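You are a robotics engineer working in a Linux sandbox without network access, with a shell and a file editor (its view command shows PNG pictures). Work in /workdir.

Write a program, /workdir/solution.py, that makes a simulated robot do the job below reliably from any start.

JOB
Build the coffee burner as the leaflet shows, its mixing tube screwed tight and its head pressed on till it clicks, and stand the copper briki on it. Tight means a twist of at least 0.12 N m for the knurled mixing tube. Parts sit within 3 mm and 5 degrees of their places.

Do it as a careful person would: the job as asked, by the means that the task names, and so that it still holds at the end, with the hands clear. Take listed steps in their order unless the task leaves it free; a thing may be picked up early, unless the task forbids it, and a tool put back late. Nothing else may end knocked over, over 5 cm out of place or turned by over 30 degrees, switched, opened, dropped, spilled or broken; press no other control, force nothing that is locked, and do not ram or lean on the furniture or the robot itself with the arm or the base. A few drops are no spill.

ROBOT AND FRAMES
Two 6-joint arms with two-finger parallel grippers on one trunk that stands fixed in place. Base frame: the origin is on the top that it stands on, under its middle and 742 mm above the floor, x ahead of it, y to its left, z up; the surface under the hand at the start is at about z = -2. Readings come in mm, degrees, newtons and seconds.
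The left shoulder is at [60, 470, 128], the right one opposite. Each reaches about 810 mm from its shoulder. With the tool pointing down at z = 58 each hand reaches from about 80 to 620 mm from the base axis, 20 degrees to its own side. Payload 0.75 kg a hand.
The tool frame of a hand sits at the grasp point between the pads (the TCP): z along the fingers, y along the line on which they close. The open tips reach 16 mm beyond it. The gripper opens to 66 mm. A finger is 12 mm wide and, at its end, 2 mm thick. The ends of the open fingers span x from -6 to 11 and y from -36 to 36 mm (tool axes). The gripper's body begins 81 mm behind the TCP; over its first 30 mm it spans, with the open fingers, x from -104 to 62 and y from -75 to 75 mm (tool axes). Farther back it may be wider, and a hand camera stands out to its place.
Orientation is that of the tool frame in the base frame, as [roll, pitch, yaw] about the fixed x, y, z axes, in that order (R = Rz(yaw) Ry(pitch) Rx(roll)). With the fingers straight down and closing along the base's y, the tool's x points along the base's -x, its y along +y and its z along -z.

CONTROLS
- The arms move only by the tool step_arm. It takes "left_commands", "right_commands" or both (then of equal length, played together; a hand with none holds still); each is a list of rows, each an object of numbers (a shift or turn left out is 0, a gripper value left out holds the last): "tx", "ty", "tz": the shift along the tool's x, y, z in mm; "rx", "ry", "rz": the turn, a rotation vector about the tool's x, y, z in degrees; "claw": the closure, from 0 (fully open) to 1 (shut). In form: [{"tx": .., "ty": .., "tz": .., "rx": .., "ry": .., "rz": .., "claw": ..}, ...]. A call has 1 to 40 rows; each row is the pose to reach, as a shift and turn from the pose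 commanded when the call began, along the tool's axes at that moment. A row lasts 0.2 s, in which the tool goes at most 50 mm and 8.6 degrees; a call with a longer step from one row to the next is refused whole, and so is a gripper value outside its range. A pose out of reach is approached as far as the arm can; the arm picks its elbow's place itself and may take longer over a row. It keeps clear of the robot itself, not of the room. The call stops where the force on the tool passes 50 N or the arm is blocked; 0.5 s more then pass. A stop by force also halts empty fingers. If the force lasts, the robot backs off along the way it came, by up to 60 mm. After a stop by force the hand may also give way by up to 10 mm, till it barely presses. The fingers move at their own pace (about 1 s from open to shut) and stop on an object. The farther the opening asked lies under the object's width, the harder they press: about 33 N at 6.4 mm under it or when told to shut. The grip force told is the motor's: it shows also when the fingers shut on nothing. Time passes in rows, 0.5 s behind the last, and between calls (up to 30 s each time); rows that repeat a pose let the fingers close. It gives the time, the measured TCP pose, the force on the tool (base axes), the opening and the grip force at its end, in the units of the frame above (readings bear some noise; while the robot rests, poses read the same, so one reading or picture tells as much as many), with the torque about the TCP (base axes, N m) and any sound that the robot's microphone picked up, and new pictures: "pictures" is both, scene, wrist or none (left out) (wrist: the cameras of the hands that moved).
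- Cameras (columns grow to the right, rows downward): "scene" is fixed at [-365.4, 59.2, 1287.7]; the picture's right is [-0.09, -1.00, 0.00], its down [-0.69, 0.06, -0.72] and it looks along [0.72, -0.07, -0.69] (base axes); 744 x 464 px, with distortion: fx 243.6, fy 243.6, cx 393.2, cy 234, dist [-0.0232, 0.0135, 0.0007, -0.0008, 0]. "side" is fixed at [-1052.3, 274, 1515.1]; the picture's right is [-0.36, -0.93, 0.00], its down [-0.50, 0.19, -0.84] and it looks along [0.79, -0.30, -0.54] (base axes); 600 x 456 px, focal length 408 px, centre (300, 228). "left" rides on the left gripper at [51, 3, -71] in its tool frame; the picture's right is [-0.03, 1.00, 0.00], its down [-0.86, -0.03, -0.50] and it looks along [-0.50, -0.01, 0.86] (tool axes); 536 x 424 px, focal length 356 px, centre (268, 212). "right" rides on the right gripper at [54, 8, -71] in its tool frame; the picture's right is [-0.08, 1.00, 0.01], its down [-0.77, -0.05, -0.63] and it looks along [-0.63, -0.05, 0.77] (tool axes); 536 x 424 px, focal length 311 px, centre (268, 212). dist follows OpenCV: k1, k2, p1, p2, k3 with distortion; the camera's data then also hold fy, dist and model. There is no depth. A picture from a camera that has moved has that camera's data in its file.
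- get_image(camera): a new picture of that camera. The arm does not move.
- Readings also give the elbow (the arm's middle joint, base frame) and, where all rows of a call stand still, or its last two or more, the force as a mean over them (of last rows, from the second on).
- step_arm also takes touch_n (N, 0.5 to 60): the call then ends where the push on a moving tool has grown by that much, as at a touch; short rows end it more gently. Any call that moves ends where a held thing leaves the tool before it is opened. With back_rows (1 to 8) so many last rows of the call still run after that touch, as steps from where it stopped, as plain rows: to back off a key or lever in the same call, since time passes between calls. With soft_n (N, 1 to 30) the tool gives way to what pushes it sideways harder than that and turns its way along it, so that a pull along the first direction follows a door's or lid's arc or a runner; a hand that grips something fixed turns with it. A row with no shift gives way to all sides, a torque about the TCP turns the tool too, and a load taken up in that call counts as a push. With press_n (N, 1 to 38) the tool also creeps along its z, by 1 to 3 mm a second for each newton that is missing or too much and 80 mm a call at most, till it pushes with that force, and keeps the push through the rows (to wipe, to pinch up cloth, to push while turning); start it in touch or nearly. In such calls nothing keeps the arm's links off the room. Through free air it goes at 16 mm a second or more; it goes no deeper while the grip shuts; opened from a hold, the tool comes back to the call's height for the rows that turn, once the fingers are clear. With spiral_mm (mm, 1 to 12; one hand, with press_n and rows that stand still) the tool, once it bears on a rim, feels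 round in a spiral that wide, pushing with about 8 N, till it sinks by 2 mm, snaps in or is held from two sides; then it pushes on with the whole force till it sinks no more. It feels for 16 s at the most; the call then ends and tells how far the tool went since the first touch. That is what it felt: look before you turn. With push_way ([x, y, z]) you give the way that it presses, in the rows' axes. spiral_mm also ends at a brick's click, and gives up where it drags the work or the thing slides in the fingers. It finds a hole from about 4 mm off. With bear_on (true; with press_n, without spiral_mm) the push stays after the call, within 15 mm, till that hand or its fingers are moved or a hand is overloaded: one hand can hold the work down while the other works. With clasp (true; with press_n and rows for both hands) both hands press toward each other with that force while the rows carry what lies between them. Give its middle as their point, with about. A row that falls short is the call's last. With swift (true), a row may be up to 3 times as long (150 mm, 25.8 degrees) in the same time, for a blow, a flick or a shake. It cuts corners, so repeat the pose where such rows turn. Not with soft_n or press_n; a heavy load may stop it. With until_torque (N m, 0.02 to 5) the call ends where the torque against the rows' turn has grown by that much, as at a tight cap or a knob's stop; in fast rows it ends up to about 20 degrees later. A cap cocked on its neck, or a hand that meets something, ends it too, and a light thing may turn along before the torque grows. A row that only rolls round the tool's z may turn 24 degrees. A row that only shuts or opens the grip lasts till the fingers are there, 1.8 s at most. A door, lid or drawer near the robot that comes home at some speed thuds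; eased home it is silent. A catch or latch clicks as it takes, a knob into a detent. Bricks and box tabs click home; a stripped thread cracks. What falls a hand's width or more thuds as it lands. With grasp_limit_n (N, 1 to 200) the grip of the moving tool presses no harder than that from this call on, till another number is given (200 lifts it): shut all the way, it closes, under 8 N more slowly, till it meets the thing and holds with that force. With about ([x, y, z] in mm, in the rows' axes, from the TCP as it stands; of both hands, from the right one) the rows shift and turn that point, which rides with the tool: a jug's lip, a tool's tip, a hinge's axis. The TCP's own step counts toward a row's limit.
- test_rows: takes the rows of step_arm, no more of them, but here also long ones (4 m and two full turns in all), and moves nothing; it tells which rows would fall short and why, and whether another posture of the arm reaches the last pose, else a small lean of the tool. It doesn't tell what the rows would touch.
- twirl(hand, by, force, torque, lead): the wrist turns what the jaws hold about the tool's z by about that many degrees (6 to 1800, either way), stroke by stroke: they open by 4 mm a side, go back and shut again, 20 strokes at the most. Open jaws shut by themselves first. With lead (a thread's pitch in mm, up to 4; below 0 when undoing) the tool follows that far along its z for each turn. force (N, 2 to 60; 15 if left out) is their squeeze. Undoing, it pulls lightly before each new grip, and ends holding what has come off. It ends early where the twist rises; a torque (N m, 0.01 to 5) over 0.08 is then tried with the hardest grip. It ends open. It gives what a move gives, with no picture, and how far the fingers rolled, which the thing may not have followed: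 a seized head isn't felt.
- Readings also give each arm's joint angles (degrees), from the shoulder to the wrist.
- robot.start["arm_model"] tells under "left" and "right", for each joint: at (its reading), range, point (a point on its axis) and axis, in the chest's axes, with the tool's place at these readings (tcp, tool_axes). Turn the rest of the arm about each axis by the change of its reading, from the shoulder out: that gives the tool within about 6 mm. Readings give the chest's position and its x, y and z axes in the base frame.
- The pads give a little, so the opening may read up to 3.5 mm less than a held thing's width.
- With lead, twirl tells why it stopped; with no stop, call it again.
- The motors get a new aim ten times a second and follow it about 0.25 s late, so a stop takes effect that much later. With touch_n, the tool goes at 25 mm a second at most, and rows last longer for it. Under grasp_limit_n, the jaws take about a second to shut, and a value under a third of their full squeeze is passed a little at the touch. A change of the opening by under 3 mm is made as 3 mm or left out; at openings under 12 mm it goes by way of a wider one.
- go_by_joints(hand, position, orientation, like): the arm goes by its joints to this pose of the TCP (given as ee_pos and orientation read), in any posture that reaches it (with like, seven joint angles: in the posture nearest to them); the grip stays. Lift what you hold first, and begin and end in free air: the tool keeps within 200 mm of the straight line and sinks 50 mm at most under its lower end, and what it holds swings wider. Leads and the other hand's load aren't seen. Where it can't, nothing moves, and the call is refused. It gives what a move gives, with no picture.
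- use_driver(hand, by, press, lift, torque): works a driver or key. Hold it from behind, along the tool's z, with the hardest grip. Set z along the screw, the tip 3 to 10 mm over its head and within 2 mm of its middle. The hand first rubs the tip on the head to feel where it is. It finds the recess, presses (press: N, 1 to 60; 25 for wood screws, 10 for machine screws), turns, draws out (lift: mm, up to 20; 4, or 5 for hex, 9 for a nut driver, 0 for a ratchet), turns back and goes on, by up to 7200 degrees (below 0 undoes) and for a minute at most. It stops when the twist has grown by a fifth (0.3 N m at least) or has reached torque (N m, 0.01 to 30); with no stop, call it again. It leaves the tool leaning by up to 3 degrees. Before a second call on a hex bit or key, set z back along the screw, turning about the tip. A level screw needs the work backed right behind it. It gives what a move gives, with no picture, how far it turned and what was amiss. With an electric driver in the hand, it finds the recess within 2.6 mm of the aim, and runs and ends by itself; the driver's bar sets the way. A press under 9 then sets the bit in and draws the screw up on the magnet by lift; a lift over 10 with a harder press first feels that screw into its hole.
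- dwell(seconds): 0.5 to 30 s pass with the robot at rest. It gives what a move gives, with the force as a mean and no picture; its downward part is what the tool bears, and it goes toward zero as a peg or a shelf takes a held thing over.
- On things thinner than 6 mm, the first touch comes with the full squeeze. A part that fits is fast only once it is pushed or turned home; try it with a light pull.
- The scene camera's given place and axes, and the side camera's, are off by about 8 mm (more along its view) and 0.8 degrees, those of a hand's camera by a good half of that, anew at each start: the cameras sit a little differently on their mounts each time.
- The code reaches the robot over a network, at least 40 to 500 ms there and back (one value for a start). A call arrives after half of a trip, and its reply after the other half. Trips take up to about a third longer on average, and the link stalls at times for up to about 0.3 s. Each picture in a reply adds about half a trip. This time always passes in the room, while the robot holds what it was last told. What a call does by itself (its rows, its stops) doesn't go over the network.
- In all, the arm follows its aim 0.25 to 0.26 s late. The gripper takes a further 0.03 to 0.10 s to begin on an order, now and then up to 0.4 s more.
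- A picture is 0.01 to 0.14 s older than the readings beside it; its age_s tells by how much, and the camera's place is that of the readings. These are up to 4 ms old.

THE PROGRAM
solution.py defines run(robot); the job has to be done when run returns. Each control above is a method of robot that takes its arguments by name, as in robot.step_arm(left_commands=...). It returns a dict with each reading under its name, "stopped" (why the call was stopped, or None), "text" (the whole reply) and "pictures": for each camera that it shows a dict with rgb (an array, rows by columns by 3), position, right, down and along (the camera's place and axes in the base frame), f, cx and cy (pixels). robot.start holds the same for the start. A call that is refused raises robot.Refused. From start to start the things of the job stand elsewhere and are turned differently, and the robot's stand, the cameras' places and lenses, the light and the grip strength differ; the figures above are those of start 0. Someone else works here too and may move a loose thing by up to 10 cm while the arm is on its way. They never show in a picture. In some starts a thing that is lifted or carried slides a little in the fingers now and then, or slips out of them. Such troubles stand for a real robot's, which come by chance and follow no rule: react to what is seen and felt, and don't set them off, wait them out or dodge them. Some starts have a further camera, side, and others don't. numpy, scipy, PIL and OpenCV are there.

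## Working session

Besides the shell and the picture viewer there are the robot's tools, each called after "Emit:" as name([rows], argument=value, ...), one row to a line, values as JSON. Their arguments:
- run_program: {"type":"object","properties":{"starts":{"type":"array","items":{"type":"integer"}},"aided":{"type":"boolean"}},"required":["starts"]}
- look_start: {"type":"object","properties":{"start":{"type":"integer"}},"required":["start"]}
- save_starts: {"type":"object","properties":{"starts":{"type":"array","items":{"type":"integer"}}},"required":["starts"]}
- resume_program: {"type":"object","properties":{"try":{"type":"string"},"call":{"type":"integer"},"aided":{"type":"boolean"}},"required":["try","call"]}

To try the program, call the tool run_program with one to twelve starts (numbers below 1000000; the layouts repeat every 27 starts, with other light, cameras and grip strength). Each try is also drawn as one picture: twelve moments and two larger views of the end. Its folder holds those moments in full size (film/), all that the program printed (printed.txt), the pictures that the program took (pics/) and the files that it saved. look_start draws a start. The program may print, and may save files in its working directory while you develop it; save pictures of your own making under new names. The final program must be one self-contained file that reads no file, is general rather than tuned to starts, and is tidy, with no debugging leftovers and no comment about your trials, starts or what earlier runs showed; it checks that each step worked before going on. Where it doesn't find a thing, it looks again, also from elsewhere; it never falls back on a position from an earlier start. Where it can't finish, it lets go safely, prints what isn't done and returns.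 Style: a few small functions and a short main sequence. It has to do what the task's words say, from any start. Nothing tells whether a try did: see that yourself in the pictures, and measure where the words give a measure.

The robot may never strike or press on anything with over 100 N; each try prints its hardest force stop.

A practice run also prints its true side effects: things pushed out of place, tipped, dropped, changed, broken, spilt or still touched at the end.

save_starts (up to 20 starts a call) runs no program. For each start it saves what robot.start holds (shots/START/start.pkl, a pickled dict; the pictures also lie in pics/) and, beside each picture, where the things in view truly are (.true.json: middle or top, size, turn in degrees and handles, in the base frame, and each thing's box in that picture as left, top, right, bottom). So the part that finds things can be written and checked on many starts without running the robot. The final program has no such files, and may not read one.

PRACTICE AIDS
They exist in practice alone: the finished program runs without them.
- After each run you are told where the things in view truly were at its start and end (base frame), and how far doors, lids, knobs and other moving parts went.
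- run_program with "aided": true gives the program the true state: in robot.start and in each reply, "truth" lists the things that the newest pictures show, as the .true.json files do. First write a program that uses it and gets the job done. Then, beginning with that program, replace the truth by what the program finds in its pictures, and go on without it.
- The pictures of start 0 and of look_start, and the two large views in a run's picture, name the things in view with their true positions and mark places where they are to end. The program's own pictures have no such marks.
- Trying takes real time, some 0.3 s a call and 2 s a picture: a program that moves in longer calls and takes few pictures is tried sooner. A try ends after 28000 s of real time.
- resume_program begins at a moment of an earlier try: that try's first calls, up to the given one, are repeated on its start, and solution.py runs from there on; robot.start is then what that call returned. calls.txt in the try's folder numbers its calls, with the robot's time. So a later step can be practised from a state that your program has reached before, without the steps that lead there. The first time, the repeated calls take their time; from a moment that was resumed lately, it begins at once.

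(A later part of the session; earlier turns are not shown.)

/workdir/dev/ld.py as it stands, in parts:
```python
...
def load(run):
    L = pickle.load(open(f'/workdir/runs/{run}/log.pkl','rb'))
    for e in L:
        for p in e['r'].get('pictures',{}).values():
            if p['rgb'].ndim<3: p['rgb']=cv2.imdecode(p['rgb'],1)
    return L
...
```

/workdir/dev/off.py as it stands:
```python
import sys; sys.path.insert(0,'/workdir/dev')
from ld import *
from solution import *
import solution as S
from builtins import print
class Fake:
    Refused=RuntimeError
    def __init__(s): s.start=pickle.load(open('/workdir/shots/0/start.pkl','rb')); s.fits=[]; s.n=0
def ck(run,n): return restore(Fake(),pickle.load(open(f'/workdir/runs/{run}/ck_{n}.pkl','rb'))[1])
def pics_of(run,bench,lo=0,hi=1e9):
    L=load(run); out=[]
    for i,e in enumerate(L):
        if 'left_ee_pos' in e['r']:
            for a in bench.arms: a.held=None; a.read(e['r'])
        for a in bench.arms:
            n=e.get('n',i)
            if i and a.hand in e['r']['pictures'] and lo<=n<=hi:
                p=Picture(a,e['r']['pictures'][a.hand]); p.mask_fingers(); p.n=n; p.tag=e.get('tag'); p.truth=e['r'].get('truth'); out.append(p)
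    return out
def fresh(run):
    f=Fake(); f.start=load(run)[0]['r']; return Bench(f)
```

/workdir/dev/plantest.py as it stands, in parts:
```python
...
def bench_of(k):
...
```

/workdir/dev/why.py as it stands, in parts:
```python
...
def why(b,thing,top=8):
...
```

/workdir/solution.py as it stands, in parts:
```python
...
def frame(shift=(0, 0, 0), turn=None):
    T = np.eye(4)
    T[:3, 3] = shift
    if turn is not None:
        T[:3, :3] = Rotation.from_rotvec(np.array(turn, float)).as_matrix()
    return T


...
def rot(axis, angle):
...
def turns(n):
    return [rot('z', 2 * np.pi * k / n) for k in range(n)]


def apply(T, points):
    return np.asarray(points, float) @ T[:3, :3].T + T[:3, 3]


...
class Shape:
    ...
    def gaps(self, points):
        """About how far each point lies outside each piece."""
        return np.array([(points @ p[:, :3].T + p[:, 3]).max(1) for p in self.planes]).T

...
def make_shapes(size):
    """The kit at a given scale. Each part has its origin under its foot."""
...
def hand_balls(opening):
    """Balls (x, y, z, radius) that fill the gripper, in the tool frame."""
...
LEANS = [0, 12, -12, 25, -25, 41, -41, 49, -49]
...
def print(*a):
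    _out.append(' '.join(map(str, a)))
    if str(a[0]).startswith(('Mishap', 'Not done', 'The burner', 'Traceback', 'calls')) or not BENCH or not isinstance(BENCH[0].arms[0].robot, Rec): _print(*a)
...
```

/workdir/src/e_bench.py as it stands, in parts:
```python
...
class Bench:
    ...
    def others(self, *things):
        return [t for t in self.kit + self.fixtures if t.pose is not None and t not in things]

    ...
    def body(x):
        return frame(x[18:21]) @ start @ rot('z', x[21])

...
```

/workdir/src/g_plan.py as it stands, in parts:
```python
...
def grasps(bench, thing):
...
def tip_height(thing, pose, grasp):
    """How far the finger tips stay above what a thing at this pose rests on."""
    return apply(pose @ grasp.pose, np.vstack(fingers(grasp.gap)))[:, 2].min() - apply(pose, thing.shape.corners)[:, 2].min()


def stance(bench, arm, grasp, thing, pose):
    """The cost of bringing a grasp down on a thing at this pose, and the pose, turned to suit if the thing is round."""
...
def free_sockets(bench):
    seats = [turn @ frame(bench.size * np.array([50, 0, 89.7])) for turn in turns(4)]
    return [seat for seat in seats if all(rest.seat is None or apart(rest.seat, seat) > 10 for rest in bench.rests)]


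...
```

```bash
cd /workdir && cat src/h_skill.py src/i_main.py src/x_dev.py src/y_exp.py
```

```text
# ---------------------------------------------------------------- handling the parts

ENTRY = dict(tube=6.5, head=0, cap=7.5, rest=22, briki=0)  # how deep each part drops into its seat
TIGHT = 0.12  # N m


def descend(bench, arm, tool, across):
    bench.travel(arm, inverse(arm.hand, up(40) @ tool))
    for height, bound in ((18, 2.0), (4, across), (0, across)):
        arm.slide(up(height) @ tool)
        arm.settle(up(height) @ tool, 10 * UP, bound, 1 + height / 6)
    print('   #%d down' % arm.robot.n, unframe(inv(tool) @ arm.pose) * np.repeat([1, 57.3], 3))  # DEBUG


def land(arm, tool):
    """Sinks in small steps toward a tool pose till something bears the hand. Gives its height over that pose."""
    before, height = np.inf, arm.pose[2, 3] - tool[2, 3]
    while height < before - 0.6:
        if height < -8:
            raise Trouble(f'there is nothing under the {arm.hand} hand')
        arm.sink(np.clip(height + 1, 2, 6))
        before, height = height, arm.pose[2, 3] - tool[2, 3]
        print('      #%d land' % arm.robot.n, round(height, 1), (arm.held.pose - tool @ arm.hold)[:2, 3] if arm.held else '')  # DEBUG
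    return height


def grip(arm, thing, width):
    arm.gap = arm.opening
    arm.set_opening(0)
    arm.grip = arm.opening
    print('   #%d grip' % arm.robot.n, arm.opening, round(arm.opening - width, 1))  # DEBUG
    if not max(1, width - 8) < arm.opening < width + 3:
        raise Trouble(f'the fingers did not close on the {thing.kind}')


def release(arm):
    """Takes the load off, opens as wide as before the grip and rises."""
    arm.press(0)
    arm.held = None
    arm.set_opening(arm.gap)
    arm.slide(up(40) @ arm.pose)


def pick(bench, arm, thing, grasp):
    """Grips a thing, unless a last look shows that this grasp no longer suits. Tells whether it did."""
    planned, thing.seat = thing.pose, None
    arm.set_opening(grasp.gap)
    bench.travel(arm, inverse(arm.hand, up(45) @ planned @ grasp.pose))
    tilt = 0.008 if np.abs(planned[2, :3]).max() > 0.998 else 0.03
    pic = look(bench, arm.picture(), thing, (5, 5, 2, tilt, tilt, 0.1))
    if thing is bench.tube:
        look_for_neck(bench, pic)
    tool, flat = thing.pose @ grasp.pose, tip_height(thing, planned, grasp) < 1.7
    q = inverse(arm.hand, up(2 * flat) @ tool)
    if apart(thing.pose, planned) > 8 or strain(q) == np.inf or bench.clearance(arm, q, ignore=[thing]) < 0:
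        return False
    descend(bench, arm, up(2 * flat) @ tool, 1.0)
    if flat:
        land(arm, tool)
    grip(arm, thing, grasp.width)
    hold = inv(arm.pose) @ thing.pose
    hold[1, 3] -= (hold @ grasp.pose)[1, 3]
    arm.held, arm.hold, thing.taken_from, thing.slot = thing, hold, thing.pose, None
    return True


def hover(bench, arm, pose):
    """Joints that hold a thing at this pose. A pot rest, which would merge with its dark socket, is held aside."""
    for shift in product((25, 0), (28, -28), [0] * (arm.held.kind == 'rest')):
        q = inverse(arm.hand, pose @ frame(shift) @ inv(arm.hold))
        if strain(q) < 3 and bench.clearance(arm, q) > 8:
            return q
    return inverse(arm.hand, pose @ inv(arm.hold))


def carry(bench, arm, goal, seated):
    """Takes the held thing over its goal, sees how it is held and where the body is, and puts it down if it can."""
    thing, seat = arm.held, inv(bench.body.pose) @ goal
    above = up(ENTRY[thing.kind] * seated + 25)
    bench.travel(arm, hover(bench, arm, above @ goal))
    pic = arm.picture()
    look_in_hand(bench, pic)
    if seated:
        look_at_body(bench, pic)
        goal = bench.body.pose @ seat
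    q = inverse(arm.hand, goal @ inv(arm.hold))
    if strain(q) < np.inf and bench.clearance(arm, q, ignore=[thing]) > BRUSH:
        bench.travel(arm, inverse(arm.hand, above @ goal @ inv(arm.hold)))
        put(bench, arm, goal, seat if seated else None)


def put(bench, arm, goal, seat):
    """Lowers the held thing onto the table or its seat, wiggling it till it drops in, and lets go."""
    thing, tool = arm.held, goal @ inv(arm.hold)
    entry = 0 if seat is None else ENTRY[thing.kind] * bench.size
    arm.slide(up(entry + 4) @ tool)
    arm.settle(up(entry + 3.5) @ tool, arm.hold[:3, 3], 3 if seat is None else 0.5, 2.2)
    print('   #%d over' % arm.robot.n, thing.pose[:3, 3] - goal[:3, 3], np.degrees(unframe(thing.pose @ inv(goal))[3:]))  # DEBUG
    for radius in (0, 1.5, 2.5, 3.5, 2.0):
        if radius:
            arm.wiggle(thing.pose[:3, 3], goal[:3, 3], radius)
        print('   sunk', radius)  # DEBUG
        if land(arm, tool) < max(4, entry / 2 * (radius > 1.5)) or not entry:
            break
    else:
        raise Trouble(f'the {thing.kind} does not go into its seat')
    release(arm)
    thing.pose = goal
    if seat is not None:
        check_seat(bench, arm, thing, seat)


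def check_seat(bench, arm, thing, seat):
    """Looks whether a part that was just let go sits where it belongs."""
    thing.seat = seat
    if bench.clearance(arm, arm.q, OPEN) > 3:
        arm.set_opening(OPEN)
    pic = look_from_above(bench, arm) if thing is bench.briki else look_at_body(bench, arm.picture(), 0.15)
    thing.seat = None
    look(bench, pic, thing, (2, 2, 2, 0.008, 0.008, 0.03) if thing is bench.briki else (2, 2, 2, 0.03, 0.03, 0.03))
    off = unframe(inv(bench.body.pose @ seat) @ thing.pose)
    print('   seat', thing.kind, off * np.repeat([1, 57.3], 3))  # DEBUG
    if norm(off[:2]) > (7 if thing is bench.briki else 3) or abs(off[2]) > 6 or norm(off[3:5]) > 0.12 or abs(off[5]) > 0.2:
        raise Trouble(f'the {thing.kind} does not sit right')
    thing.seat = inv(bench.body.pose) @ thing.pose


def mount(bench, thing, seat):
    """Brings a part to its seat, a pose in the body's frame."""
    for _ in range(8):
        if thing.seat is not None and apart(thing.seat, seat) < 10:
            return
        move = next_move(bench, thing, seat)
        mark(bench, f'{thing.kind} cost {move.cost:.1f} {move.arm.hand} lean {np.degrees(np.arccos(-move.grasp.pose[2, 2])):.0f} w {move.grasp.width:.1f} to {move.goal[:3, 3]}')  # DEBUG
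        if move.cost == np.inf:
            thing.lost = True
            raise Trouble(f'no grasp brings the {thing.kind} to its seat')
        thing.misses.append((move.arm.hand, move.grasp.pose))
        thing.pose = move.start
        if not move.arm.held and pick(bench, move.arm, thing, move.grasp):
            move.arm.slide(up(45) @ move.arm.pose)
        if move.arm.held:
            carry(bench, move.arm, move.goal, move.seat is not None)
        thing.misses.pop()
    raise Trouble(f'the {thing.kind} takes too many moves')


def come_over(bench, arm, roll, opening, height, tip):
    """Brings the point `tip` of the upright hand onto the burner's axis."""
    def tool():
        q = inverse(arm.hand, bench.body.pose @ up(height * bench.size) @ rot('y', np.pi))
        return forward(arm.hand, np.r_[q[:5], roll]) @ frame(-np.array(tip))

    arm.set_opening(opening)
    bench.travel(arm, inverse(arm.hand, up(45) @ tool()))
    look_at_body(bench, arm.picture(), 0.15)
    descend(bench, arm, tool(), 0.7)


def screw_stroke(arm, end, idle, force):
    """Turns the gripped tube, bearing down so that the body stays put. Gives the highest twist that it kept up."""
    floor, twists, heavy = arm.pose[2, 3] - 6, [0.05] * 4, 0
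    arm.press(force)
    while arm.q[5] < end and arm.pose[2, 3] > floor and heavy < 14 and np.mean(twists[-4:]) < 0.28:
        level = max(np.mean(twists[-3:]), twists[-1] - 0.025)
        twists.append(arm.roll(0.02 if level > 0.1 else 0.07 if level > 0.045 else 0.17) - idle)
        heavy += level > 0.1
    print('      stroke', force, round(idle, 3), np.mean(twists[4:]).round(3), (100 * np.array(twists[-16:])).round().astype(int), len(twists), heavy, round(arm.pose[2, 3] - floor, 1))  # DEBUG
    return np.convolve(twists, [0.25] * 4).max()


def tighten(bench):
    """Screws the tube down its stud till it takes far more than the asked twist, or clearly more again and again."""
    mount(bench, bench.tube, up(95 * bench.size))
    arm, rolls = upright_hand(bench)
    mark(bench, f'tighten {arm.hand} {len(rolls)}')  # DEBUG
    force, excess = 15, 0
    for _ in range(6 + 250 // len(rolls)):
        come_over(bench, arm, rolls[0], 36, 116, (0, 0, 0))
        idle = np.mean([arm.roll(0.025) for _ in range(9)][1:])
        grip(arm, bench.tube, 22 * bench.size)
        body, height = bench.body.pose, arm.pose[2, 3]
        twist = screw_stroke(arm, rolls[-1] - 0.17, idle, force)
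        fingers_slid = arm.pose[2, 3] < height - 4
        release(arm)
        look_at_body(bench, arm.picture(), 0.2)
        body_turned = abs(unframe(inv(body) @ bench.body.pose)[5]) > 0.07
        force = np.clip(force + (6 if body_turned else -3 if fingers_slid else 0), 9, 27)
        excess = excess + twist - TIGHT if twist > TIGHT else 0
        if excess > 0.15:
            print('      tight ', round(idle, 3), excess)  # DEBUG
            bench.tube.seat = up(91.4 * bench.size)
            return
    raise Trouble('the tube does not come tight')


def press_head(bench):
    """Sets the head on the tube's neck and presses it with the finger tips, ever harder, till it clicks."""
    mount(bench, bench.head, up(129 * bench.size))
    arm, rolls = upright_hand(bench)
    mark(bench, f'press {arm.hand} {len(rolls)}')  # DEBUG
    come_over(bench, arm, np.median(rolls), 16 * bench.size, 143, (3.3, 0, 15.5))
    arm.sink(10)
    for force in (12, 20, 27, 33, 38, 42):
        clicked = any(a.clicked for a in bench.arms)
        r = arm.press(min(force, 20) if clicked else force)
        print('      press', force, r[arm.hand + '_force'], (inv(bench.body.pose) @ arm.pose @ up(15.5))[:3, 3] / bench.size)  # DEBUG
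        if clicked:
            break
    arm.press(0)
    arm.slide(up(45) @ arm.pose)
    if not any(a.clicked for a in bench.arms):
        bench.head.seat = None
        raise Trouble('the head does not click on')
    bench.head.seat = up(124 * bench.size)


def stand_briki(bench):
    """Stands the briki on the pot rests and shifts it till it is central, its handle beside the knob."""
    briki, seat = bench.briki, up(158.9 * bench.size)
    for tolerance in (1.3, 1.5, 1.8, 2.1, 2.4):
        mount(bench, briki, seat)
        shift = inv(briki.seat) @ seat
        if norm(shift[:2, 3]) < tolerance and abs(unframe(shift)[5]) < 0.05:
            return
        move = next_move(bench, briki, seat)
        mark(bench, f'briki nudge {move.cost:.1f} {move.arm.hand}')  # DEBUG
        if move.cost < np.inf and pick(bench, move.arm, briki, move.grasp):
            put(bench, move.arm, briki.taken_from @ shift, seat)
    raise Trouble('the briki does not come to stand centrally')


def back_off(bench):
    """After a mishap: lets go of what is not being carried, and lifts the hands clear."""
    for arm in bench.arms:
        if arm.pose[2, 3] < 250:
            arm.press(0)
            if not arm.held and arm.opening < arm.gap:
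                arm.set_opening(arm.gap)
            arm.slide(up(35) @ arm.pose)


# ---------------------------------------------------------------- the job

def persist(bench, step):
    """Does a step. After a mishap it backs off, finds what has gone astray and tries again."""
    for attempt in range(8):
        try:
            if attempt:
                back_off(bench)
                find_lost(bench)
            step(bench)
            return True
        except (Trouble, bench.arms[0].robot.Refused) as trouble:
            print('Mishap:', trouble)
            mishap(bench, attempt)  # DEBUG
    return False


def run(robot):
    bench = Bench(robot)
    steps = [('find the body', get_bearings),
             ('find the parts', find_lost),
             ('screw the tube on tight', tighten),
             ('press the head on', press_head),
             ('lay the cap on', lambda b: mount(b, b.cap, up(131.5 * b.size))),
             *[(f'fit pot rest {n}', lambda b: mount(b, *next_rest(b))) for n in (1, 2, 3, 4)],
             ('find the knob', lambda b: find_knob(b, [look_from_above(b, upright_hand(b)[0])])),
             ('stand the briki on', stand_briki)]
    while steps and persist(bench, steps[0][1]):
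        steps.pop(0)
    persist(bench, lambda b: [b.drive(arm, overhead(arm.hand, 0, 170, 320)) for arm in b.arms])
    print('Not done: ' + ', '.join(name for name, _ in steps) if steps else 'The burner is built and the briki is on it.')


# ---------------------------------------------------------------- dev harness
import pickle, os, time, traceback
_print, _out = print, []
def print(*a):
    _out.append(' '.join(map(str, a)))
    if str(a[0]).startswith(('Mishap', 'Not done', 'The burner', 'Traceback', 'calls')) or not BENCH or not isinstance(BENCH[0].arms[0].robot, Rec): _print(*a)
np.set_printoptions(precision=2, suppress=True, linewidth=200)


class Rec:
    def __init__(s, robot):
        s.robot, s.start, s.Refused, s.log, s.n, s.fits = robot, robot.start, robot.Refused, [], 0, []
        s.keep('start', {}, robot.start)

    def keep(s, name, kw, r):
        c = {k: v for k, v in r.items() if k != 'pictures'}
        c['pictures'] = {k: dict(p, rgb=cv2.imencode('.png', np.ascontiguousarray(p['rgb']))[1]) for k, p in r.get('pictures', {}).items()}
        s.log.append(dict(name=name, kw=kw, r=c, n=s.n))
        s.last = r

    def __getattr__(s, name):
        if name.startswith('__'): raise AttributeError(name)
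        def call(**kw):
            if BENCH: STATES[s.n] = pickle.dumps(state(BENCH[0]))
            r = getattr(s.robot, name)(**kw)
            s.n += 1
            s.keep(name, kw, r)
            for l in r['text'].split('\n'):
                if l.startswith(('sound', 'heard')): print('   #%d' % s.n, l)
            return r
        return call


def state(bench):
    things = [bench.body, bench.tube, bench.head, bench.cap, bench.briki, bench.rack, *bench.rests, bench.leaflet]
    return dict(size=bench.size, table=bench.table, things=[{k: v for k, v in t.__dict__.items() if k != 'shape'} for t in things],
                arms=[{k: (things.index(v) if k == 'held' and v else v) for k, v in a.__dict__.items() if k != 'robot'} for a in bench.arms])


def restore(robot, st):
    robot.start = dict(robot.start, pictures={h: dict(right=[1, 0, 0], down=[0, 1, 0], along=[0, 0, 1], position=[0, 0, 0]) for h in SIDE})
    bench = Bench(robot)
    bench.size, bench.table, bench.shapes = st['size'], st['table'], make_shapes(st['size'])
    things = [bench.body, bench.tube, bench.head, bench.cap, bench.briki, bench.rack, *bench.rests, bench.leaflet]
    for t, d in zip(things, st['things']):
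        t.__dict__.update(d); t.shape = bench.shapes.get(t.kind, t.shape)
    for a, d in zip(bench.arms, st['arms']):
        a.__dict__.update(d); a.held = None if d['held'] is None else things[d['held']]
    return bench


def mark(bench, name):
    R = bench.arms[0].robot
    print(f'== #{R.n} {name}')


BENCH, STATES = [], {}
_init = Bench.__init__
def init(self, robot):
    _init(self, robot); BENCH[:] = [self]
Bench.__init__ = init
_match = Bench.match
def match(self, pic, thing, guess, cov):
    r = _match(self, pic, thing, guess, cov)
    R = self.arms[0].robot
    R.fits.append(dict(n=pic.n, kind=thing.kind, cam=pic.pose, guess=guess, cov=cov, pose=r[0], score=r[2], size=self.size, opening=pic.opening, eye=pic.arm.eye,
                       others=[(t.kind, t.pose) for t in self.others(thing)]))
    return r
Bench.match = match
_picture = Arm.picture
def picture(self, *a):
    p = _picture(self, *a); p.n = self.robot.n
    return p
Arm.picture = picture


def mishap(bench, attempt):
    R = bench.arms[0].robot
    print('   !! #%d' % R.n, [l for l in R.last['text'].split('\n') if not l.startswith(('left_', 'right_', 'chest', 'time', 'head pan'))], [a.opening for a in bench.arms])
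    R.mishaps = R.__dict__.get('mishaps', 0) + 1
    if R.mishaps > MAX_MISHAPS: raise RuntimeError('too many mishaps')


def report(bench, pics):
    R = bench.arms[0].robot
    tr = {}
    for e in R.log[pics[0].n - R.n - 1:]:
        for t in e['r'].get('truth', []): tr[t['name']] = t
    print('   truth', {k: (t['centre'], t['yaw'], t['tilt']) for k, t in tr.items()})


def from_truth(bench, kinds=None, since=0):
    R = bench.arms[0].robot
    tr = {}
    for e in R.log[since:]:
        for t in e['r'].get('truth', []): tr[t['name']] = t
    s = bench.size
    for name, thing in (('burner body', bench.body), ('knurled mixing tube', bench.tube), ('burner head', bench.head), ('flame cap', bench.cap), ('copper briki', bench.briki), ('pot rest rack', bench.rack), ('leaflet', bench.leaflet)):
        if name not in tr or (kinds and thing.kind not in kinds): continue
        t = tr[name]
        T = frame((*t['centre'][:2], bench.table)) @ rot('z', np.radians(t['yaw']))
        if thing.kind == 'tube' and t['tilt'] > 45: T = T @ frame((-20 * s, 0, 11 * s)) @ rot('y', np.pi / 2)
        if thing.kind == 'briki': T = T @ frame((-40 * s, 0, 0))
        if thing.kind == 'leaflet': T = T @ rot('z', np.pi / 2) @ frame((-t['size'][1] / 2, 0, 0))
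        thing.pose = T
        if thing.kind == 'rack':
            for k, r in enumerate(bench.rests): r.pose = T @ frame(s * np.array([0, 36 * (k - 1.5), 5]))


_rows = Arm.rows
def rows(self, aims, claw=None):
    """practice only: lets a carried thing fall, to exercise the recovery"""
    t = self.held
    if t and INJECT.get(t.kind, 0) > t.__dict__.get('drops', 0) and claw is None:
        rng = BENCH[0].__dict__.setdefault('r2', np.random.default_rng(int(abs(BENCH[0].size) * 1e9)))
        far = t.__dict__.setdefault('far', rng.uniform(22, 42) if rng.random() < 0.45 else rng.uniform(50, 190))
        d = [apart(forward(self.hand, a + self.offset + sag(self.q)) @ self.hold, t.taken_from) for a in aims]
        if max(d) > far:
            k = int(np.argmax(np.array(d) > far)); t.drops = t.__dict__.get('drops', 0) + 1; del t.far
            kick = inverse(self.hand, forward(self.hand, aims[k]) @ frame((rng.choice([-8, 8]), 0, 0), (0, rng.normal(0, 0.15), 0)))
            _rows(self, list(aims[:k]) + [kick]); self.held = None
            _rows(self, [kick] * 2, 1 - self.gap / OPEN); r = _rows(self, [kick] * 3, 1)
            print('   #%d INJECTED' % self.robot.n, t.kind, round(far))
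            t.pose, t.lost = t.taken_from, True
            raise Trouble('practice drop')
    return _rows(self, aims, claw)
Arm.rows = rows


def run(robot):
    R = Rec(robot)
    t0 = time.process_time()
    try:
        if RESUME:
            R.n, st = pickle.load(open(RESUME, 'rb')) if isinstance(RESUME, str) else (RESUME[1], pickle.loads(pickle.load(open(f'/workdir/runs/{RESUME[0]}/states.pkl', 'rb'))[RESUME[1]]))
            experiment(restore(R, st))
        else:
            job(R)
    except Exception:
        print('Traceback', traceback.format_exc()[-500:])
    finally:
        print('calls', R.n, 'cpu', round(time.process_time() - t0))
        open('out.txt', 'w').write('\n'.join(_out))
        STATES[R.n] = pickle.dumps(state(BENCH[0])); pickle.dump(STATES, open('states.pkl', 'wb'))
        pickle.dump(R.log, open('log.pkl', 'wb')); pickle.dump(R.fits, open('fits.pkl', 'wb'))


RESUME = None
MAX_MISHAPS = 12
INJECT = dict(rest=1, briki=1, head=1, cap=1)
def tighten(bench):
    mount(bench, bench.tube, up(95 * bench.size))
def press_head(bench):
    mount(bench, bench.head, up(132.5 * bench.size))
_mount = mount
def mount(bench, thing, seat):
    _mount(bench, thing, seat @ up(8.5 * (thing.kind == 'cap')))
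```

```bash
cd /workdir && cat dev/plantest.py && cat dev/why.py && cat dev/sub.py && cat > /tmp/g.py <<'E'
import sys; sys.path.insert(0,'/workdir')
from solution import *
sh=make_shapes(1.0)['rest']
for past in (7,8,9,10,12):
  for play in (10,12,14):
    gap=42.5+play; balls=hand_balls(gap); out=[]
    for lean in np.radians(LEANS):
        pose = frame((-14.5,0,66)) @ turns(4)[1] @ rot('y', np.pi + lean) @ frame((-3.3, 0, past - 15.5))
        d=(sh.gaps(apply(pose, balls[:, :3])).min(1) - balls[:, 3])
        out.append(round(d.min(),1))
    print(past,play,out)
E
python /tmp/g.py
```

```text
import sys,json,time; sys.path.insert(0,'/workdir/dev')
from off import *
def bench_of(k):
    f=Fake(); b=Bench(f); tr={}
    import glob
    for p in glob.glob(f'/workdir/shots/{k}/pics/*.true.json'):
        for t in json.load(open(p))['things']: tr[t['name']]=t
    f.log=[dict(r=dict(truth=list(tr.values())))]
    if 'burner body' not in tr: return None
    b.size=tr['burner body']['size'][0]/124.; b.table=tr['burner body']['foot_top_z'][0]; b.shapes=make_shapes(b.size)
    for t in b.kit: t.shape=b.shapes[t.kind]
    from_truth(b); return b
def sim(b,thing,seat):
    out=''
    for i in range(4):
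        c,arm,g,st,goal,s=next_move(b,thing,seat)
        if c==np.inf: return out+'FAIL'
        out+='%s%d(%.0f)'%(arm.hand[0],round(np.degrees(np.arccos(-g.pose[2,2]))),c)+'*'*(g.cost>0); thing.pose=goal; thing.seat=s
        if s is seat: return out
    return out+'LOOP'
if __name__=='__main__':
  for k in map(int,sys.argv[1:]):
    b=bench_of(k); t0=time.time()
    if not b or any(t.pose is None for t in b.kit): print(k,'incomplete'); continue
    s=b.size; o=[sim(b,b.tube,up(94.8*s))]; b.tube.pose=b.body.pose@up(91.4*s)
    o.append([len(roll_range(b,a)) for a in b.arms])
    o+=[sim(b,b.head,up(124*s)),sim(b,b.cap,up(133*s)),'|']
    for i in range(4):
        o.append(sim(b,*next_rest(b)))
    o+=['|',sim(b,b.briki,up(158.3*s))]
    print(k,*o,'%.0fs'%(time.time()-t0),flush=True)
import sys; sys.path.insert(0,'/workdir/dev')
from off import *
def at(run,n): return restore(Fake(),pickle.loads(pickle.load(open(f'/workdir/runs/{run}/states.pkl','rb'))[n]))
def why(b,thing,top=8):
    out=[]
    for arm in b.arms:
        for g in grasps(b,thing):
            for turn in turns(24 if thing.kind in ROUND else 1):
                T=thing.pose@turn@g.pose
                if T[2,2]<-0.5 and abs(T[2,1])<0.3:
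                    qs=[inverse(arm.hand,T),inverse(arm.hand,up(50)@T)]
                    st=max(map(strain,qs))
                    if st<np.inf:
                        bl=hand_balls(g.gap); gg=MAST.gaps(apply(T,bl[:,:3]))-bl[:,3:]; i,j=np.unravel_index(gg.argmin(),gg.shape)
                        out.append((round(min(b.clearance(arm,q,g.gap,[thing]) for q in qs),1),arm.hand,round(g.width),round(np.degrees(np.arccos(-T[2,2]))),round(T[2,1],2),round(st,1),round(gg.min(),1),bl[i].round().tolist(),j))
    for o in sorted(out)[::-1][:top]: print(*o)
if __name__=='__main__':
    b=at(sys.argv[1],int(sys.argv[2])); print([np.degrees(a.offset).round(1) for a in b.arms],b.body.pose[:3,3]); why(b,getattr(b,sys.argv[3]),14)
def sub(path, a, b, n=1):
    path = path if '/' in path else __import__('glob').glob(f'/workdir/src/{path}_*.py')[0]
    s=open(path).read(); assert a in s, (path,a); open(path,'w').write(s.replace(a,b) if n==0 else s.replace(a,b,n))

def between(f,a,b,new):
    import glob; p=glob.glob(f'/workdir/src/{f}_*.py')[0]; s=open(p).read(); i=s.index(a); j=s.index(b,i) if b else len(s); open(p,'w').write(s[:i]+new+s[j:])
7 10 [np.float64(4.2), np.float64(4.2), np.float64(4.2), np.float64(4.2), np.float64(4.2), np.float64(4.2), np.float64(4.2), np.float64(4.2), np.float64(4.2)]
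7 12 [np.float64(5.2), np.float64(5.2), np.float64(5.2), np.float64(5.2), np.float64(5.2), np.float64(5.2), np.float64(5.2), np.float64(5.2), np.float64(5.2)]
7 14 [np.float64(6.2), np.float64(6.2), np.float64(6.2), np.float64(6.2), np.float64(6.2), np.float64(6.2), np.float64(6.2), np.float64(6.2), np.float64(6.2)]
8 10 [np.float64(4.2), np.float64(4.2), np.float64(4.2), np.float64(4.2), np.float64(4.2), np.float64(4.2), np.float64(4.2), np.float64(4.2), np.float64(4.2)]
8 12 [np.float64(5.2), np.float64(5.2), np.float64(5.2), np.float64(5.2), np.float64(5.2), np.float64(5.2), np.float64(5.2), np.float64(5.2), np.float64(5.2)]
8 14 [np.float64(6.2), np.float64(6.2), np.float64(6.2), np.float64(6.2), np.float64(6.2), np.float64(6.2), np.float64(6.2), np.float64(6.2), np.float64(6.2)]
9 10 [np.float64(4.2), np.float64(4.2), np.float64(4.2), np.float64(4.2), np.float64(4.2), np.float64(4.2), np.float64(4.2), np.float64(4.2), np.float64(4.2)]
9 12 [np.float64(5.2), np.float64(5.2), np.float64(5.2), np.float64(5.2), np.float64(5.2), np.float64(5.2), np.float64(5.2), np.float64(5.2), np.float64(5.2)]
9 14 [np.float64(6.2), np.float64(6.2), np.float64(6.2), np.float64(6.2), np.float64(6.2), np.float64(6.2), np.float64(6.2), np.float64(6.2), np.float64(6.2)]
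10 10 [np.float64(4.2), np.float64(4.2), np.float64(4.2), np.float64(4.2), np.float64(4.2), np.float64(4.2), np.float64(4.2), np.float64(4.2), np.float64(4.2)]
10 12 [np.float64(5.2), np.float64(5.2), np.float64(5.2), np.float64(5.2), np.float64(5.2), np.float64(5.2), np.float64(5.2), np.float64(5.2), np.float64(5.2)]
10 14 [np.float64(6.2), np.float64(6.2), np.float64(6.2), np.float64(6.2), np.float64(6.2), np.float64(6.2), np.float64(6.2), np.float64(6.2), np.float64(6.2)]
12 10 [np.float64(4.2), np.float64(4.2), np.float64(4.2), np.float64(4.2), np.float64(4.2), np.float64(4.2), np.float64(4.2), np.float64(4.2), np.float64(4.2)]
12 12 [np.float64(5.2), np.float64(5.2), np.float64(5.2), np.float64(5.2), np.float64(5.2), np.float64(5.2), np.float64(5.2), np.float64(5.2), np.float64(5.2)]
12 14 [np.float64(6.2), np.float64(6.2), np.float64(6.2), np.float64(6.2), np.float64(6.2), np.float64(6.2), np.float64(6.2), np.float64(6.2), np.float64(6.2)]
```

```bash
cd /workdir && python dev/plantest.py 1 2 26 && grep -n '==' runs/031_215/out.txt | head -50; ls runs | tail -12
```

```text
1 l49(4) [31, 31] l0(1) l0(1) | r12(5)* r0(3)* r0(3)* r0(3)* | r12(1) 6s
2 l49(4) [31, 31] l12(1) l0(1) | r25(5)* l12(4)* r0(3)* r0(3)* | r25(1) 6s
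26 l90(7)l49(4) [31, 0] l12(1) l41(3) | l12(4)* l12(4)* l25(4)* r12(3)* | r41(3) 22s
029_start201
029_start202
030_start206
030_start207
030_start208
030_start209
030_start210
030_start211
030_start212
030_start213
031_start214
031_start215grep: runs/031_215/out.txt: No such file or directory
```

```bash
cd /workdir && cat > /tmp/g.py <<'E'
import sys; sys.path.insert(0,'/workdir/dev')
from plantest import *
b=bench_of(1)
r=b.rests[0]
print(b.size)
for g in grasps(b,r):
    if g.cost<3:
        print(round(g.width),round(g.pose[2,2],2),[round(stance(b,a,g,r,r.pose)[0],1) for a in b.arms],[round(stance(b,a,g,r,b.body.pose@free_sockets(b)[0])[0],1) for a in b.arms], round(tip_height(r,r.pose,g),1))
E
python /tmp/g.py; diff <(sed -n '/^GRIPS/,/^def free_spots/p' src_030/g_plan.py) <(sed -n '/^GRIPS/,/^def free_spots/p' src/g_plan.py)
```

```text
0.9516129032258065
40 -1.0 [inf, np.float64(0.5)] [np.float64(0.3), np.float64(0.5)] 52.8
40 -0.98 [inf, np.float64(0.7)] [np.float64(0.5), np.float64(0.6)] 52.0
40 -0.98 [np.float64(2.9), np.float64(0.6)] [np.float64(0.4), np.float64(0.9)] 52.0
40 -0.91 [inf, np.float64(1.9)] [inf, inf] 51.7
40 -0.91 [inf, np.float64(0.9)] [np.float64(0.8), np.float64(1.9)] 51.7
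40 -0.75 [inf, np.float64(2.0)] [inf, inf] 52.0
40 -0.75 [inf, np.float64(1.8)] [np.float64(1.5), np.float64(7.2)] 52.0
40 -0.66 [inf, np.float64(3.9)] [inf, inf] 52.5
40 -0.66 [inf, np.float64(2.7)] [np.float64(2.0), inf] 52.5
40 -1.0 [inf, np.float64(0.4)] [np.float64(0.3), np.float64(0.5)] 52.8
40 -0.98 [np.float64(2.1), np.float64(0.5)] [np.float64(0.4), np.float64(0.9)] 52.0
40 -0.98 [inf, np.float64(0.6)] [np.float64(0.4), np.float64(0.5)] 52.0
40 -0.91 [inf, np.float64(0.8)] [np.float64(0.8), np.float64(2.1)] 51.7
40 -0.91 [inf, np.float64(1.5)] [np.float64(0.8), np.float64(0.8)] 51.7
40 -0.75 [inf, np.float64(1.7)] [np.float64(1.5), np.float64(8.3)] 52.0
40 -0.75 [inf, np.float64(2.5)] [np.float64(3.2), np.float64(3.2)] 52.0
40 -0.66 [inf, inf] [np.float64(2.0), inf] 52.5
40 -0.66 [inf, np.float64(2.8)] [inf, inf] 52.5
4 -1.0 [inf, np.float64(4.7)] [inf, np.float64(2.0)] 49.1
4 -0.98 [inf, np.float64(2.8)] [inf, inf] 48.3
4 -0.98 [np.float64(2.2), inf] [inf, np.float64(1.6)] 48.3
4 -0.91 [inf, np.float64(3.2)] [inf, inf] 47.8
4 -0.91 [np.float64(2.2), inf] [inf, np.float64(1.8)] 47.8
4 -0.75 [inf, np.float64(11.2)] [inf, inf] 47.8
4 -0.75 [inf, inf] [inf, np.float64(2.7)] 47.8
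4 -0.66 [inf, inf] [inf, inf] 48.2
4 -0.66 [inf, inf] [inf, np.float64(3.5)] 48.2
4 -1.0 [inf, np.float64(1.7)] [np.float64(1.4), np.float64(3.8)] 49.1
4 -0.98 [np.float64(2.7), np.float64(1.7)] [np.float64(1.8), np.float64(2.8)] 48.3
4 -0.98 [inf, np.float64(1.9)] [np.float64(1.5), inf] 48.3
4 -0.91 [np.float64(2.7), np.float64(2.3)] [inf, np.float64(2.4)] 47.8
4 -0.91 [inf, np.float64(2.8)] [np.float64(1.8), inf] 47.8
4 -0.75 [inf, inf] [inf, np.float64(2.9)] 47.8
4 -0.75 [inf, np.float64(9.5)] [np.float64(3.0), inf] 47.8
4 -0.66 [inf, inf] [inf, np.float64(3.6)] 48.2
4 -0.66 [inf, inf] [inf, inf] 48.2
2c2
<     tube=[(22, (0, 0, 20), 7, turns(1), LEANS + [70, -70, 90, -90, 110, -110, 130, -130], 14, 0),
---
>     tube=[(22, (0, 0, 20), 7, turns(1), LEANS + STEEP, 14, 0),
7c7,11
<     rest=[(42.5, (-14.5, 0, 66), 7, turns(4)[1::2], LEANS, 10, 0), (4, (0, 0, 60), 7, turns(2), LEANS, 12, 2.5)],
---
>     rest=[(42.5, (-14.5, 0, 66), 10, turns(4)[1::2], LEANS, 10, 0),
>           (4, (0, 0, 60), 8, turns(2), LEANS, 12, 2.5),
>           (14, (0, 0, 42), 5, turns(4)[1::2], LEANS[3:], 12, 5),
>           (14, (0, 0, 42), -2.6, turns(4)[1::2], LEANS[5:], 12, 7),
>           (14, (0, 0, 42), -0.4, turns(4)[1::2], STEEP, 12, 7)],
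20a25,29
> def tip_height(thing, pose, grasp):
>     """How far the finger tips stay above what a thing at this pose rests on."""
>     return apply(pose @ grasp.pose, np.vstack(fingers(grasp.gap)))[:, 2].min() - apply(pose, thing.shape.corners)[:, 2].min()
> 
> 
23c32
<     options, tips = [], np.vstack(fingers(grasp.gap))
---
>     options = []
26c35
<         if T[2, 2] < -0.62 and apply(T, tips)[:, 2].min() > apply(pose, thing.shape.corners)[:, 2].min() - 1:
---
>         if T[2, 2] < -0.62 and tip_height(thing, pose @ turn, grasp) > -1:
```

```bash
cd /workdir && cat dev/slips.py && python dev/slips.py '0[23]*' 2>&1 | tail -60
```

```text
"""slips.py glob: every slip event"""
import sys,glob; sys.path.insert(0,'/workdir/dev')
from why import *
from err import NM,MID
for run in sorted(glob.glob(f'/workdir/runs/{sys.argv[1]}')):
    try: L=pickle.load(open(run+'/log.pkl','rb')); st=pickle.load(open(run+'/states.pkl','rb'))
    except Exception: continue
    t0=None; carries=0; held_t=0
    for i,e in enumerate(L):
        if e['n']-1 not in st: continue
        s=pickle.loads(st[e['n']-1]); a=[a for a in s['arms'] if a['held']]
        if not a: t0=None; continue
        a=a[0]; h=a['hand']; t=s['things'][a['held']]; r=e['r']
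        if t0 is None: t0=L[i-1]['r']['time']; z0=L[i-1]['r'][h+'_ee_pos']; carries+=1
        if 'left the tool' in (r.get('stopped') or ''):
            prev=[x['r'] for x in L[:i] if 'time' in x['r']][-1]
            tt=[(x['centre'],x['tilt']) for x in r.get('truth',[]) if x['name']==NM[t['kind']]]
            if t['kind']=='rest': tt=[x for x in tt if x[0] not in [y['centre'] for y in prev.get('truth',[])]]
            print(run[-12:],e['n'],t['kind'],'since grip',round(prev['time']-t0,1),round(r['time']-t0,1),'from',z0,'at',r[h+'_ee_pos'],'w',prev[h+'_gripper_width'],prev[h+'_grip_force'],'lean',round(np.degrees(np.arccos(-a['hold'][2,2]))),r.get('heard'),tt)
    print(run[-12:],'carries',carries)
s/020_start9 carries 0
s/021_start9 carries 0
s/023_start1 carries 9
s/023_start6 carries 5
s/023_start8 carries 8
s/023_start9 carries 0
/024_start44 carries 2
/024_start45 carries 7
s/024_start6 carries 8
s/024_start9 carries 0
027_start200 carries 0
027_start201 carries 2
028_start200 carries 8
028_start201 177 tube since grip 0.0 2.8 from [211.7, 148.2, 20.5] at [210.6, 146.2, 58.6] w 21.1 33.3 lean 49 None [([197.0, 155.0, 4.0], 90)]
028_start201 228 tube since grip 0.0 3.1 from [206.6, 146.4, 16.3] at [205.2, 143.4, 53.0] w 21.0 32.8 lean 49 None [([190.0, 161.0, 4.0], 90)]
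028_start201 carries 5
028_start202 carries 9
028_start203 carries 9
029_start201 765 rest since grip 114.9 117.0 from [251.6, -425.3, 72.6] at [346.2, -73.0, 212.3] w 42.6 32.6 lean 5 None [([331.0, -129.0, -5.0], 90)]
029_start201 carries 7
029_start202 carries 9
030_start206 426 cap since grip 0.0 2.2 from [-10.9, 242.7, 8.8] at [-11.0, 242.4, 40.2] w 43.3 33.1 lean 1 None [([-21.0, 252.0, -3.0], 0)]
030_start206 carries 9
030_start207 470 rest since grip 0.0 2.3 from [205.7, -94.7, 73.2] at [205.9, -95.2, 101.6] w 42.3 30.8 lean 41 None [([268.0, -79.0, 37.0], 0)]
030_start207 carries 7
030_start208 carries 9
030_start209 114 tube since grip 0.0 2.9 from [63.1, 233.2, 16.3] at [61.5, 236.3, 60.2] w 20.8 30.6 lean 49 None [([51.0, 232.0, 6.0], 90)]
030_start209 carries 4
030_start210 carries 11
030_start211 111 tube since grip 2.4 4.4 from [175.2, 105.9, 16.6] at [188.2, 175.5, 104.8] w 22.1 31.5 lean 49 None [([184.0, 124.0, 10.0], 90)]
030_start211 503 head since grip 0.0 2.5 from [129.9, 218.5, 19.2] at [131.6, 218.0, 63.1] w 43.7 31.8 lean 1 None [([126.0, 222.0, 6.0], 0)]
030_start211 617 cap since grip 2.4 4.6 from [266.7, 227.5, 19.6] at [231.9, 122.0, 158.8] w 45.2 32.0 lean 0 thud [([211.0, 110.0, 5.0], 0)]
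030_start211 754 rest since grip 2.4 6.4 from [194.4, -157.4, 80.8] at [120.3, -82.7, 216.9] w 44.5 31.1 lean 12 thud [([84.0, -143.0, 0.0], 90)]
030_start211 carries 8
030_start212 carries 11
030_start213 501 cap since grip 0.0 2.6 from [278.9, 300.4, 9.6] at [278.2, 301.8, 55.9] w 41.6 33.2 lean 0 None [([269.0, 301.0, -4.0], 0)]
030_start213 carries 7
031_start214 carries 0
031_start215 carries 9
```

```bash
cd /workdir && cat > /tmp/g.py <<'E'
import sys; sys.path.insert(0,'/workdir/dev')
from plantest import *
from why import why
b=bench_of(25)
for t in b.kit: print(t.kind,t.pose[:3,3],t.pose[:3,2],t.pose[:3,0])
t=b.tube
P=apply(t.pose,t.shape.corners)
for o in b.others(t): print(o.kind, o.shape.gaps(apply(inv(o.pose),P)).min().round(1))
why(b,t,20)
E
python /tmp/g.py; ls shots/25/pics; tail -30 runs/031_start214/out.txt | cut -c1-220
```

```text
body [187. 122.  -3.] [0. 0. 1.] [-1.   -0.02  0.  ]
briki [  62.06 -110.57   -3.  ] [0. 0. 1.] [ 1.   -0.03  0.  ]
cap [ 318. -108.   -3.] [0. 0. 1.] [-0.98 -0.17  0.  ]
head [318. 315.  -3.] [0. 0. 1.] [ 0.14 -0.99  0.  ]
rack [ 131. -293.   -3.] [0. 0. 1.] [-0.97 -0.22  0.  ]
tube [138.48 364.33   8.27] [-0.95 -0.31  0.  ] [-0. -0. -1.]
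rest [ 118.56 -239.11    2.12] [0. 0. 1.] [-0.97 -0.22  0.  ]
rest [ 126.85 -275.04    2.12] [0. 0. 1.] [-0.97 -0.22  0.  ]
rest [ 135.15 -310.96    2.12] [0. 0. 1.] [-0.97 -0.22  0.  ]
rest [ 143.44 -346.89    2.12] [0. 0. 1.] [-0.97 -0.22  0.  ]
body 132.9
briki 425.0
cap 471.3
head 158.5
rack 553.0
rest 567.4
rest 604.2
rest 641.1
rest 678.0
leaflet 298.6
mast 304.8
pedestal -4.5
pedestal 708.5
2.3 left 23 42 0.26 7.9 250.9 [0.0, -56.0, -95.0, 23.0] 1
2.0 left 23 42 -0.26 8.9 248.3 [0.0, 56.0, -95.0, 23.0] 1
-3.1 left 41 30 -0.0 5.0 153.3 [-82.0, 0.0, -127.0, 35.0] 1
-9.4 left 41 45 -0.0 1.0 139.5 [-82.0, 0.0, -127.0, 35.0] 1
000_left.json
000_left.png
000_left.true.json
000_right.json
000_right.png
000_right.true.json
000_scene.json
000_scene.png
000_scene.true.json
000_side.json
000_side.png
000_side.true.json
== #170 tube cost inf left lean 0 w 22.6 to [179.53 121.21  93.79]
Mishap: no grasp brings the tube to its seat
   !! #170 ['taken'] [66.0, 66.0]
   search tube 0.8 [134.03 365.1    7.4 ] [-1.  0.  0.]
   truth {'burner body': ([187.0, 122.0, 55.0], -179.0, 0), 'flame cap': ([318.0, -108.0, 4.0], -170.0, 0), 'pot rest': ([158.0, -343.0, 37.0], -167.0, 0), 'copper briki': ([103.0, -112.0, 42.0], -2.0, 0), 'knurled mixin
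== #206 tube cost inf left lean 0 w 22.6 to [179.53 121.21  93.79]
Mishap: no grasp brings the tube to its seat
   !! #206 ['taken'] [66.0, 66.0]
   search tube 0.78 [136.31 361.85   7.4 ] [-1.  0.  0.]
   truth {'burner body': ([187.0, 122.0, 55.0], -179.0, 0), 'flame cap': ([318.0, -108.0, 4.0], -170.0, 0), 'pot rest': ([158.0, -343.0, 37.0], -167.0, 0), 'copper briki': ([103.0, -112.0, 42.0], -2.0, 0), 'knurled mixin
== #242 tube cost inf left lean 0 w 22.6 to [179.53 121.21  93.79]
Mishap: no grasp brings the tube to its seat
   !! #242 ['taken'] [66.0, 66.0]
   search tube 0.76 [133.77 364.92   7.4 ] [-1.  0.  0.]
   truth {'burner body': ([187.0, 122.0, 55.0], -179.0, 0), 'flame cap': ([318.0, -108.0, 4.0], -170.0, 0), 'pot rest': ([158.0, -343.0, 37.0], -167.0, 0), 'copper briki': ([103.0, -112.0, 42.0], -2.0, 0), 'knurled mixin
== #278 tube cost inf left lean 0 w 22.6 to [179.53 121.21  93.79]
Mishap: no grasp brings the tube to its seat
   !! #278 ['taken'] [66.0, 66.0]
   search tube 0.8 [134.31 363.39   7.4 ] [-1.  0.  0.]
   truth {'burner body': ([187.0, 122.0, 55.0], -179.0, 0), 'flame cap': ([318.0, -108.0, 4.0], -170.0, 0), 'pot rest': ([158.0, -343.0, 37.0], -167.0, 0), 'copper briki': ([103.0, -112.0, 42.0], -2.0, 0), 'knurled mixin
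== #314 tube cost inf left lean 0 w 22.6 to [179.53 121.21  93.79]
Mishap: no grasp brings the tube to its seat
   !! #314 ['taken'] [66.0, 66.0]
   search tube 0.77 [134.08 367.23   7.4 ] [-1.  0.  0.]
   truth {'burner body': ([187.0, 122.0, 55.0], -179.0, 0), 'flame cap': ([318.0, -108.0, 4.0], -170.0, 0), 'pot rest': ([158.0, -343.0, 37.0], -167.0, 0), 'copper briki': ([103.0, -112.0, 42.0], -2.0, 0), 'knurled mixin
== #350 tube cost inf left lean 0 w 22.6 to [179.53 121.21  93.79]
Mishap: no grasp brings the tube to its seat
   !! #350 ['taken'] [66.0, 66.0]
Not done: screw the tube on tight, press the head on, lay the cap on, fit pot rest 1, fit pot rest 2, fit pot rest 3, fit pot rest 4, find the knob, stand the briki on
calls 352 cpu 52
```

```bash
cd /workdir && cat dev/ms.py | head -40; python - <<'E'
import pickle,cv2,numpy as np
L=pickle.load(open('runs/031_start214/log.pkl','rb'))
ims=[]
for e in L[:30]:
    for k,p in e['r']['pictures'].items():
        if k=='left' and e['n']>0: ims.append((e['n'],cv2.imdecode(p['rgb'],1)[...,::-1]))
print([n for n,_ in ims])
a=cv2.imread('shots/25/pics/000_scene.png')[150:330,230:460]; a=cv2.resize(a,(536,424),interpolation=cv2.INTER_CUBIC)
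cv2.imwrite('tmp/a.png',np.vstack([np.hstack([ims[1][1],ims[2][1]]),np.hstack([ims[0][1],a])]))
E
```

```text
"""ms.py run:n[,n..] ... [-c]: montage of fits across runs"""
import sys; sys.path.insert(0,'/workdir/dev')
from sh import *
import glob
a=[x for x in sys.argv[1:] if x[0]!='-']; crop='-c' in sys.argv; raw='-r' in sys.argv
N=sum(len(x.split(':')[1].split(',')) for x in a); cols=2 if N in(1,2,4) else 3 if N<=9 else 4 if N<=16 else 6; ims=[]; W=1200
for x in a:
    run,ns=x.split(':'); run=run.replace('_','_start') if 'start' not in run else run
    L=pickle.load(open(f'/workdir/runs/{run}/log.pkl','rb')); F=pickle.load(open(f'/workdir/runs/{run}/fits.pkl','rb')); SH={}
    for n in map(int,ns.split(',')):
        e=[e for e in L if e['n']==n and e['r']['pictures']][0]; p=list(e['r']['pictures'].values())[0]; it=[]; txt=''; rgb=cv2.imdecode(p['rgb'],1); free=None
        for f in {(f['n'],f['kind']):f for f in F}.values():
            if f['n']==n and not raw:
                if f['size'] not in SH: SH[f['size']]=dict(S.make_shapes(f['size']),mast=S.MAST,leaflet=S.LEAFLET)
                sh=SH[f['size']]; b=S.inv(f['cam']); it.append((sh[f['kind']],b@f['pose'],[(sh[k],b@T) for k,T in f['others']])); txt+=' %s %.2f'%(f['kind'],f['score'])
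                class P: pass
                q=P(); q.opening=f['opening']; q.arm=P(); q.arm.eye=f['eye']; q.f=p['f']; q.centre=np.array([267.5,211.5]); q.project=lambda x:S.Picture.project(q,x); q.without=lambda x:S.Picture.without(q,x); q.free=np.ones(rgb.shape[:2],np.uint8); S.Picture.mask_fingers(q); free=q.free
        im=draw(rgb,it,p['f'],crop=crop,free=free); k=W/cols/max(im.shape[:2]); im=cv2.resize(im,None,fx=k,fy=k,interpolation=cv2.INTER_AREA)
        cv2.putText(im,'%s#%d'%(run.split('start')[1],n)+txt,(3,14),0,.5,(0,255,0),1); ims.append(im)
show('a.png',ims,min(cols,len(ims)))
[6, 8, 10, 12, 14, 16, 18, 20]
```

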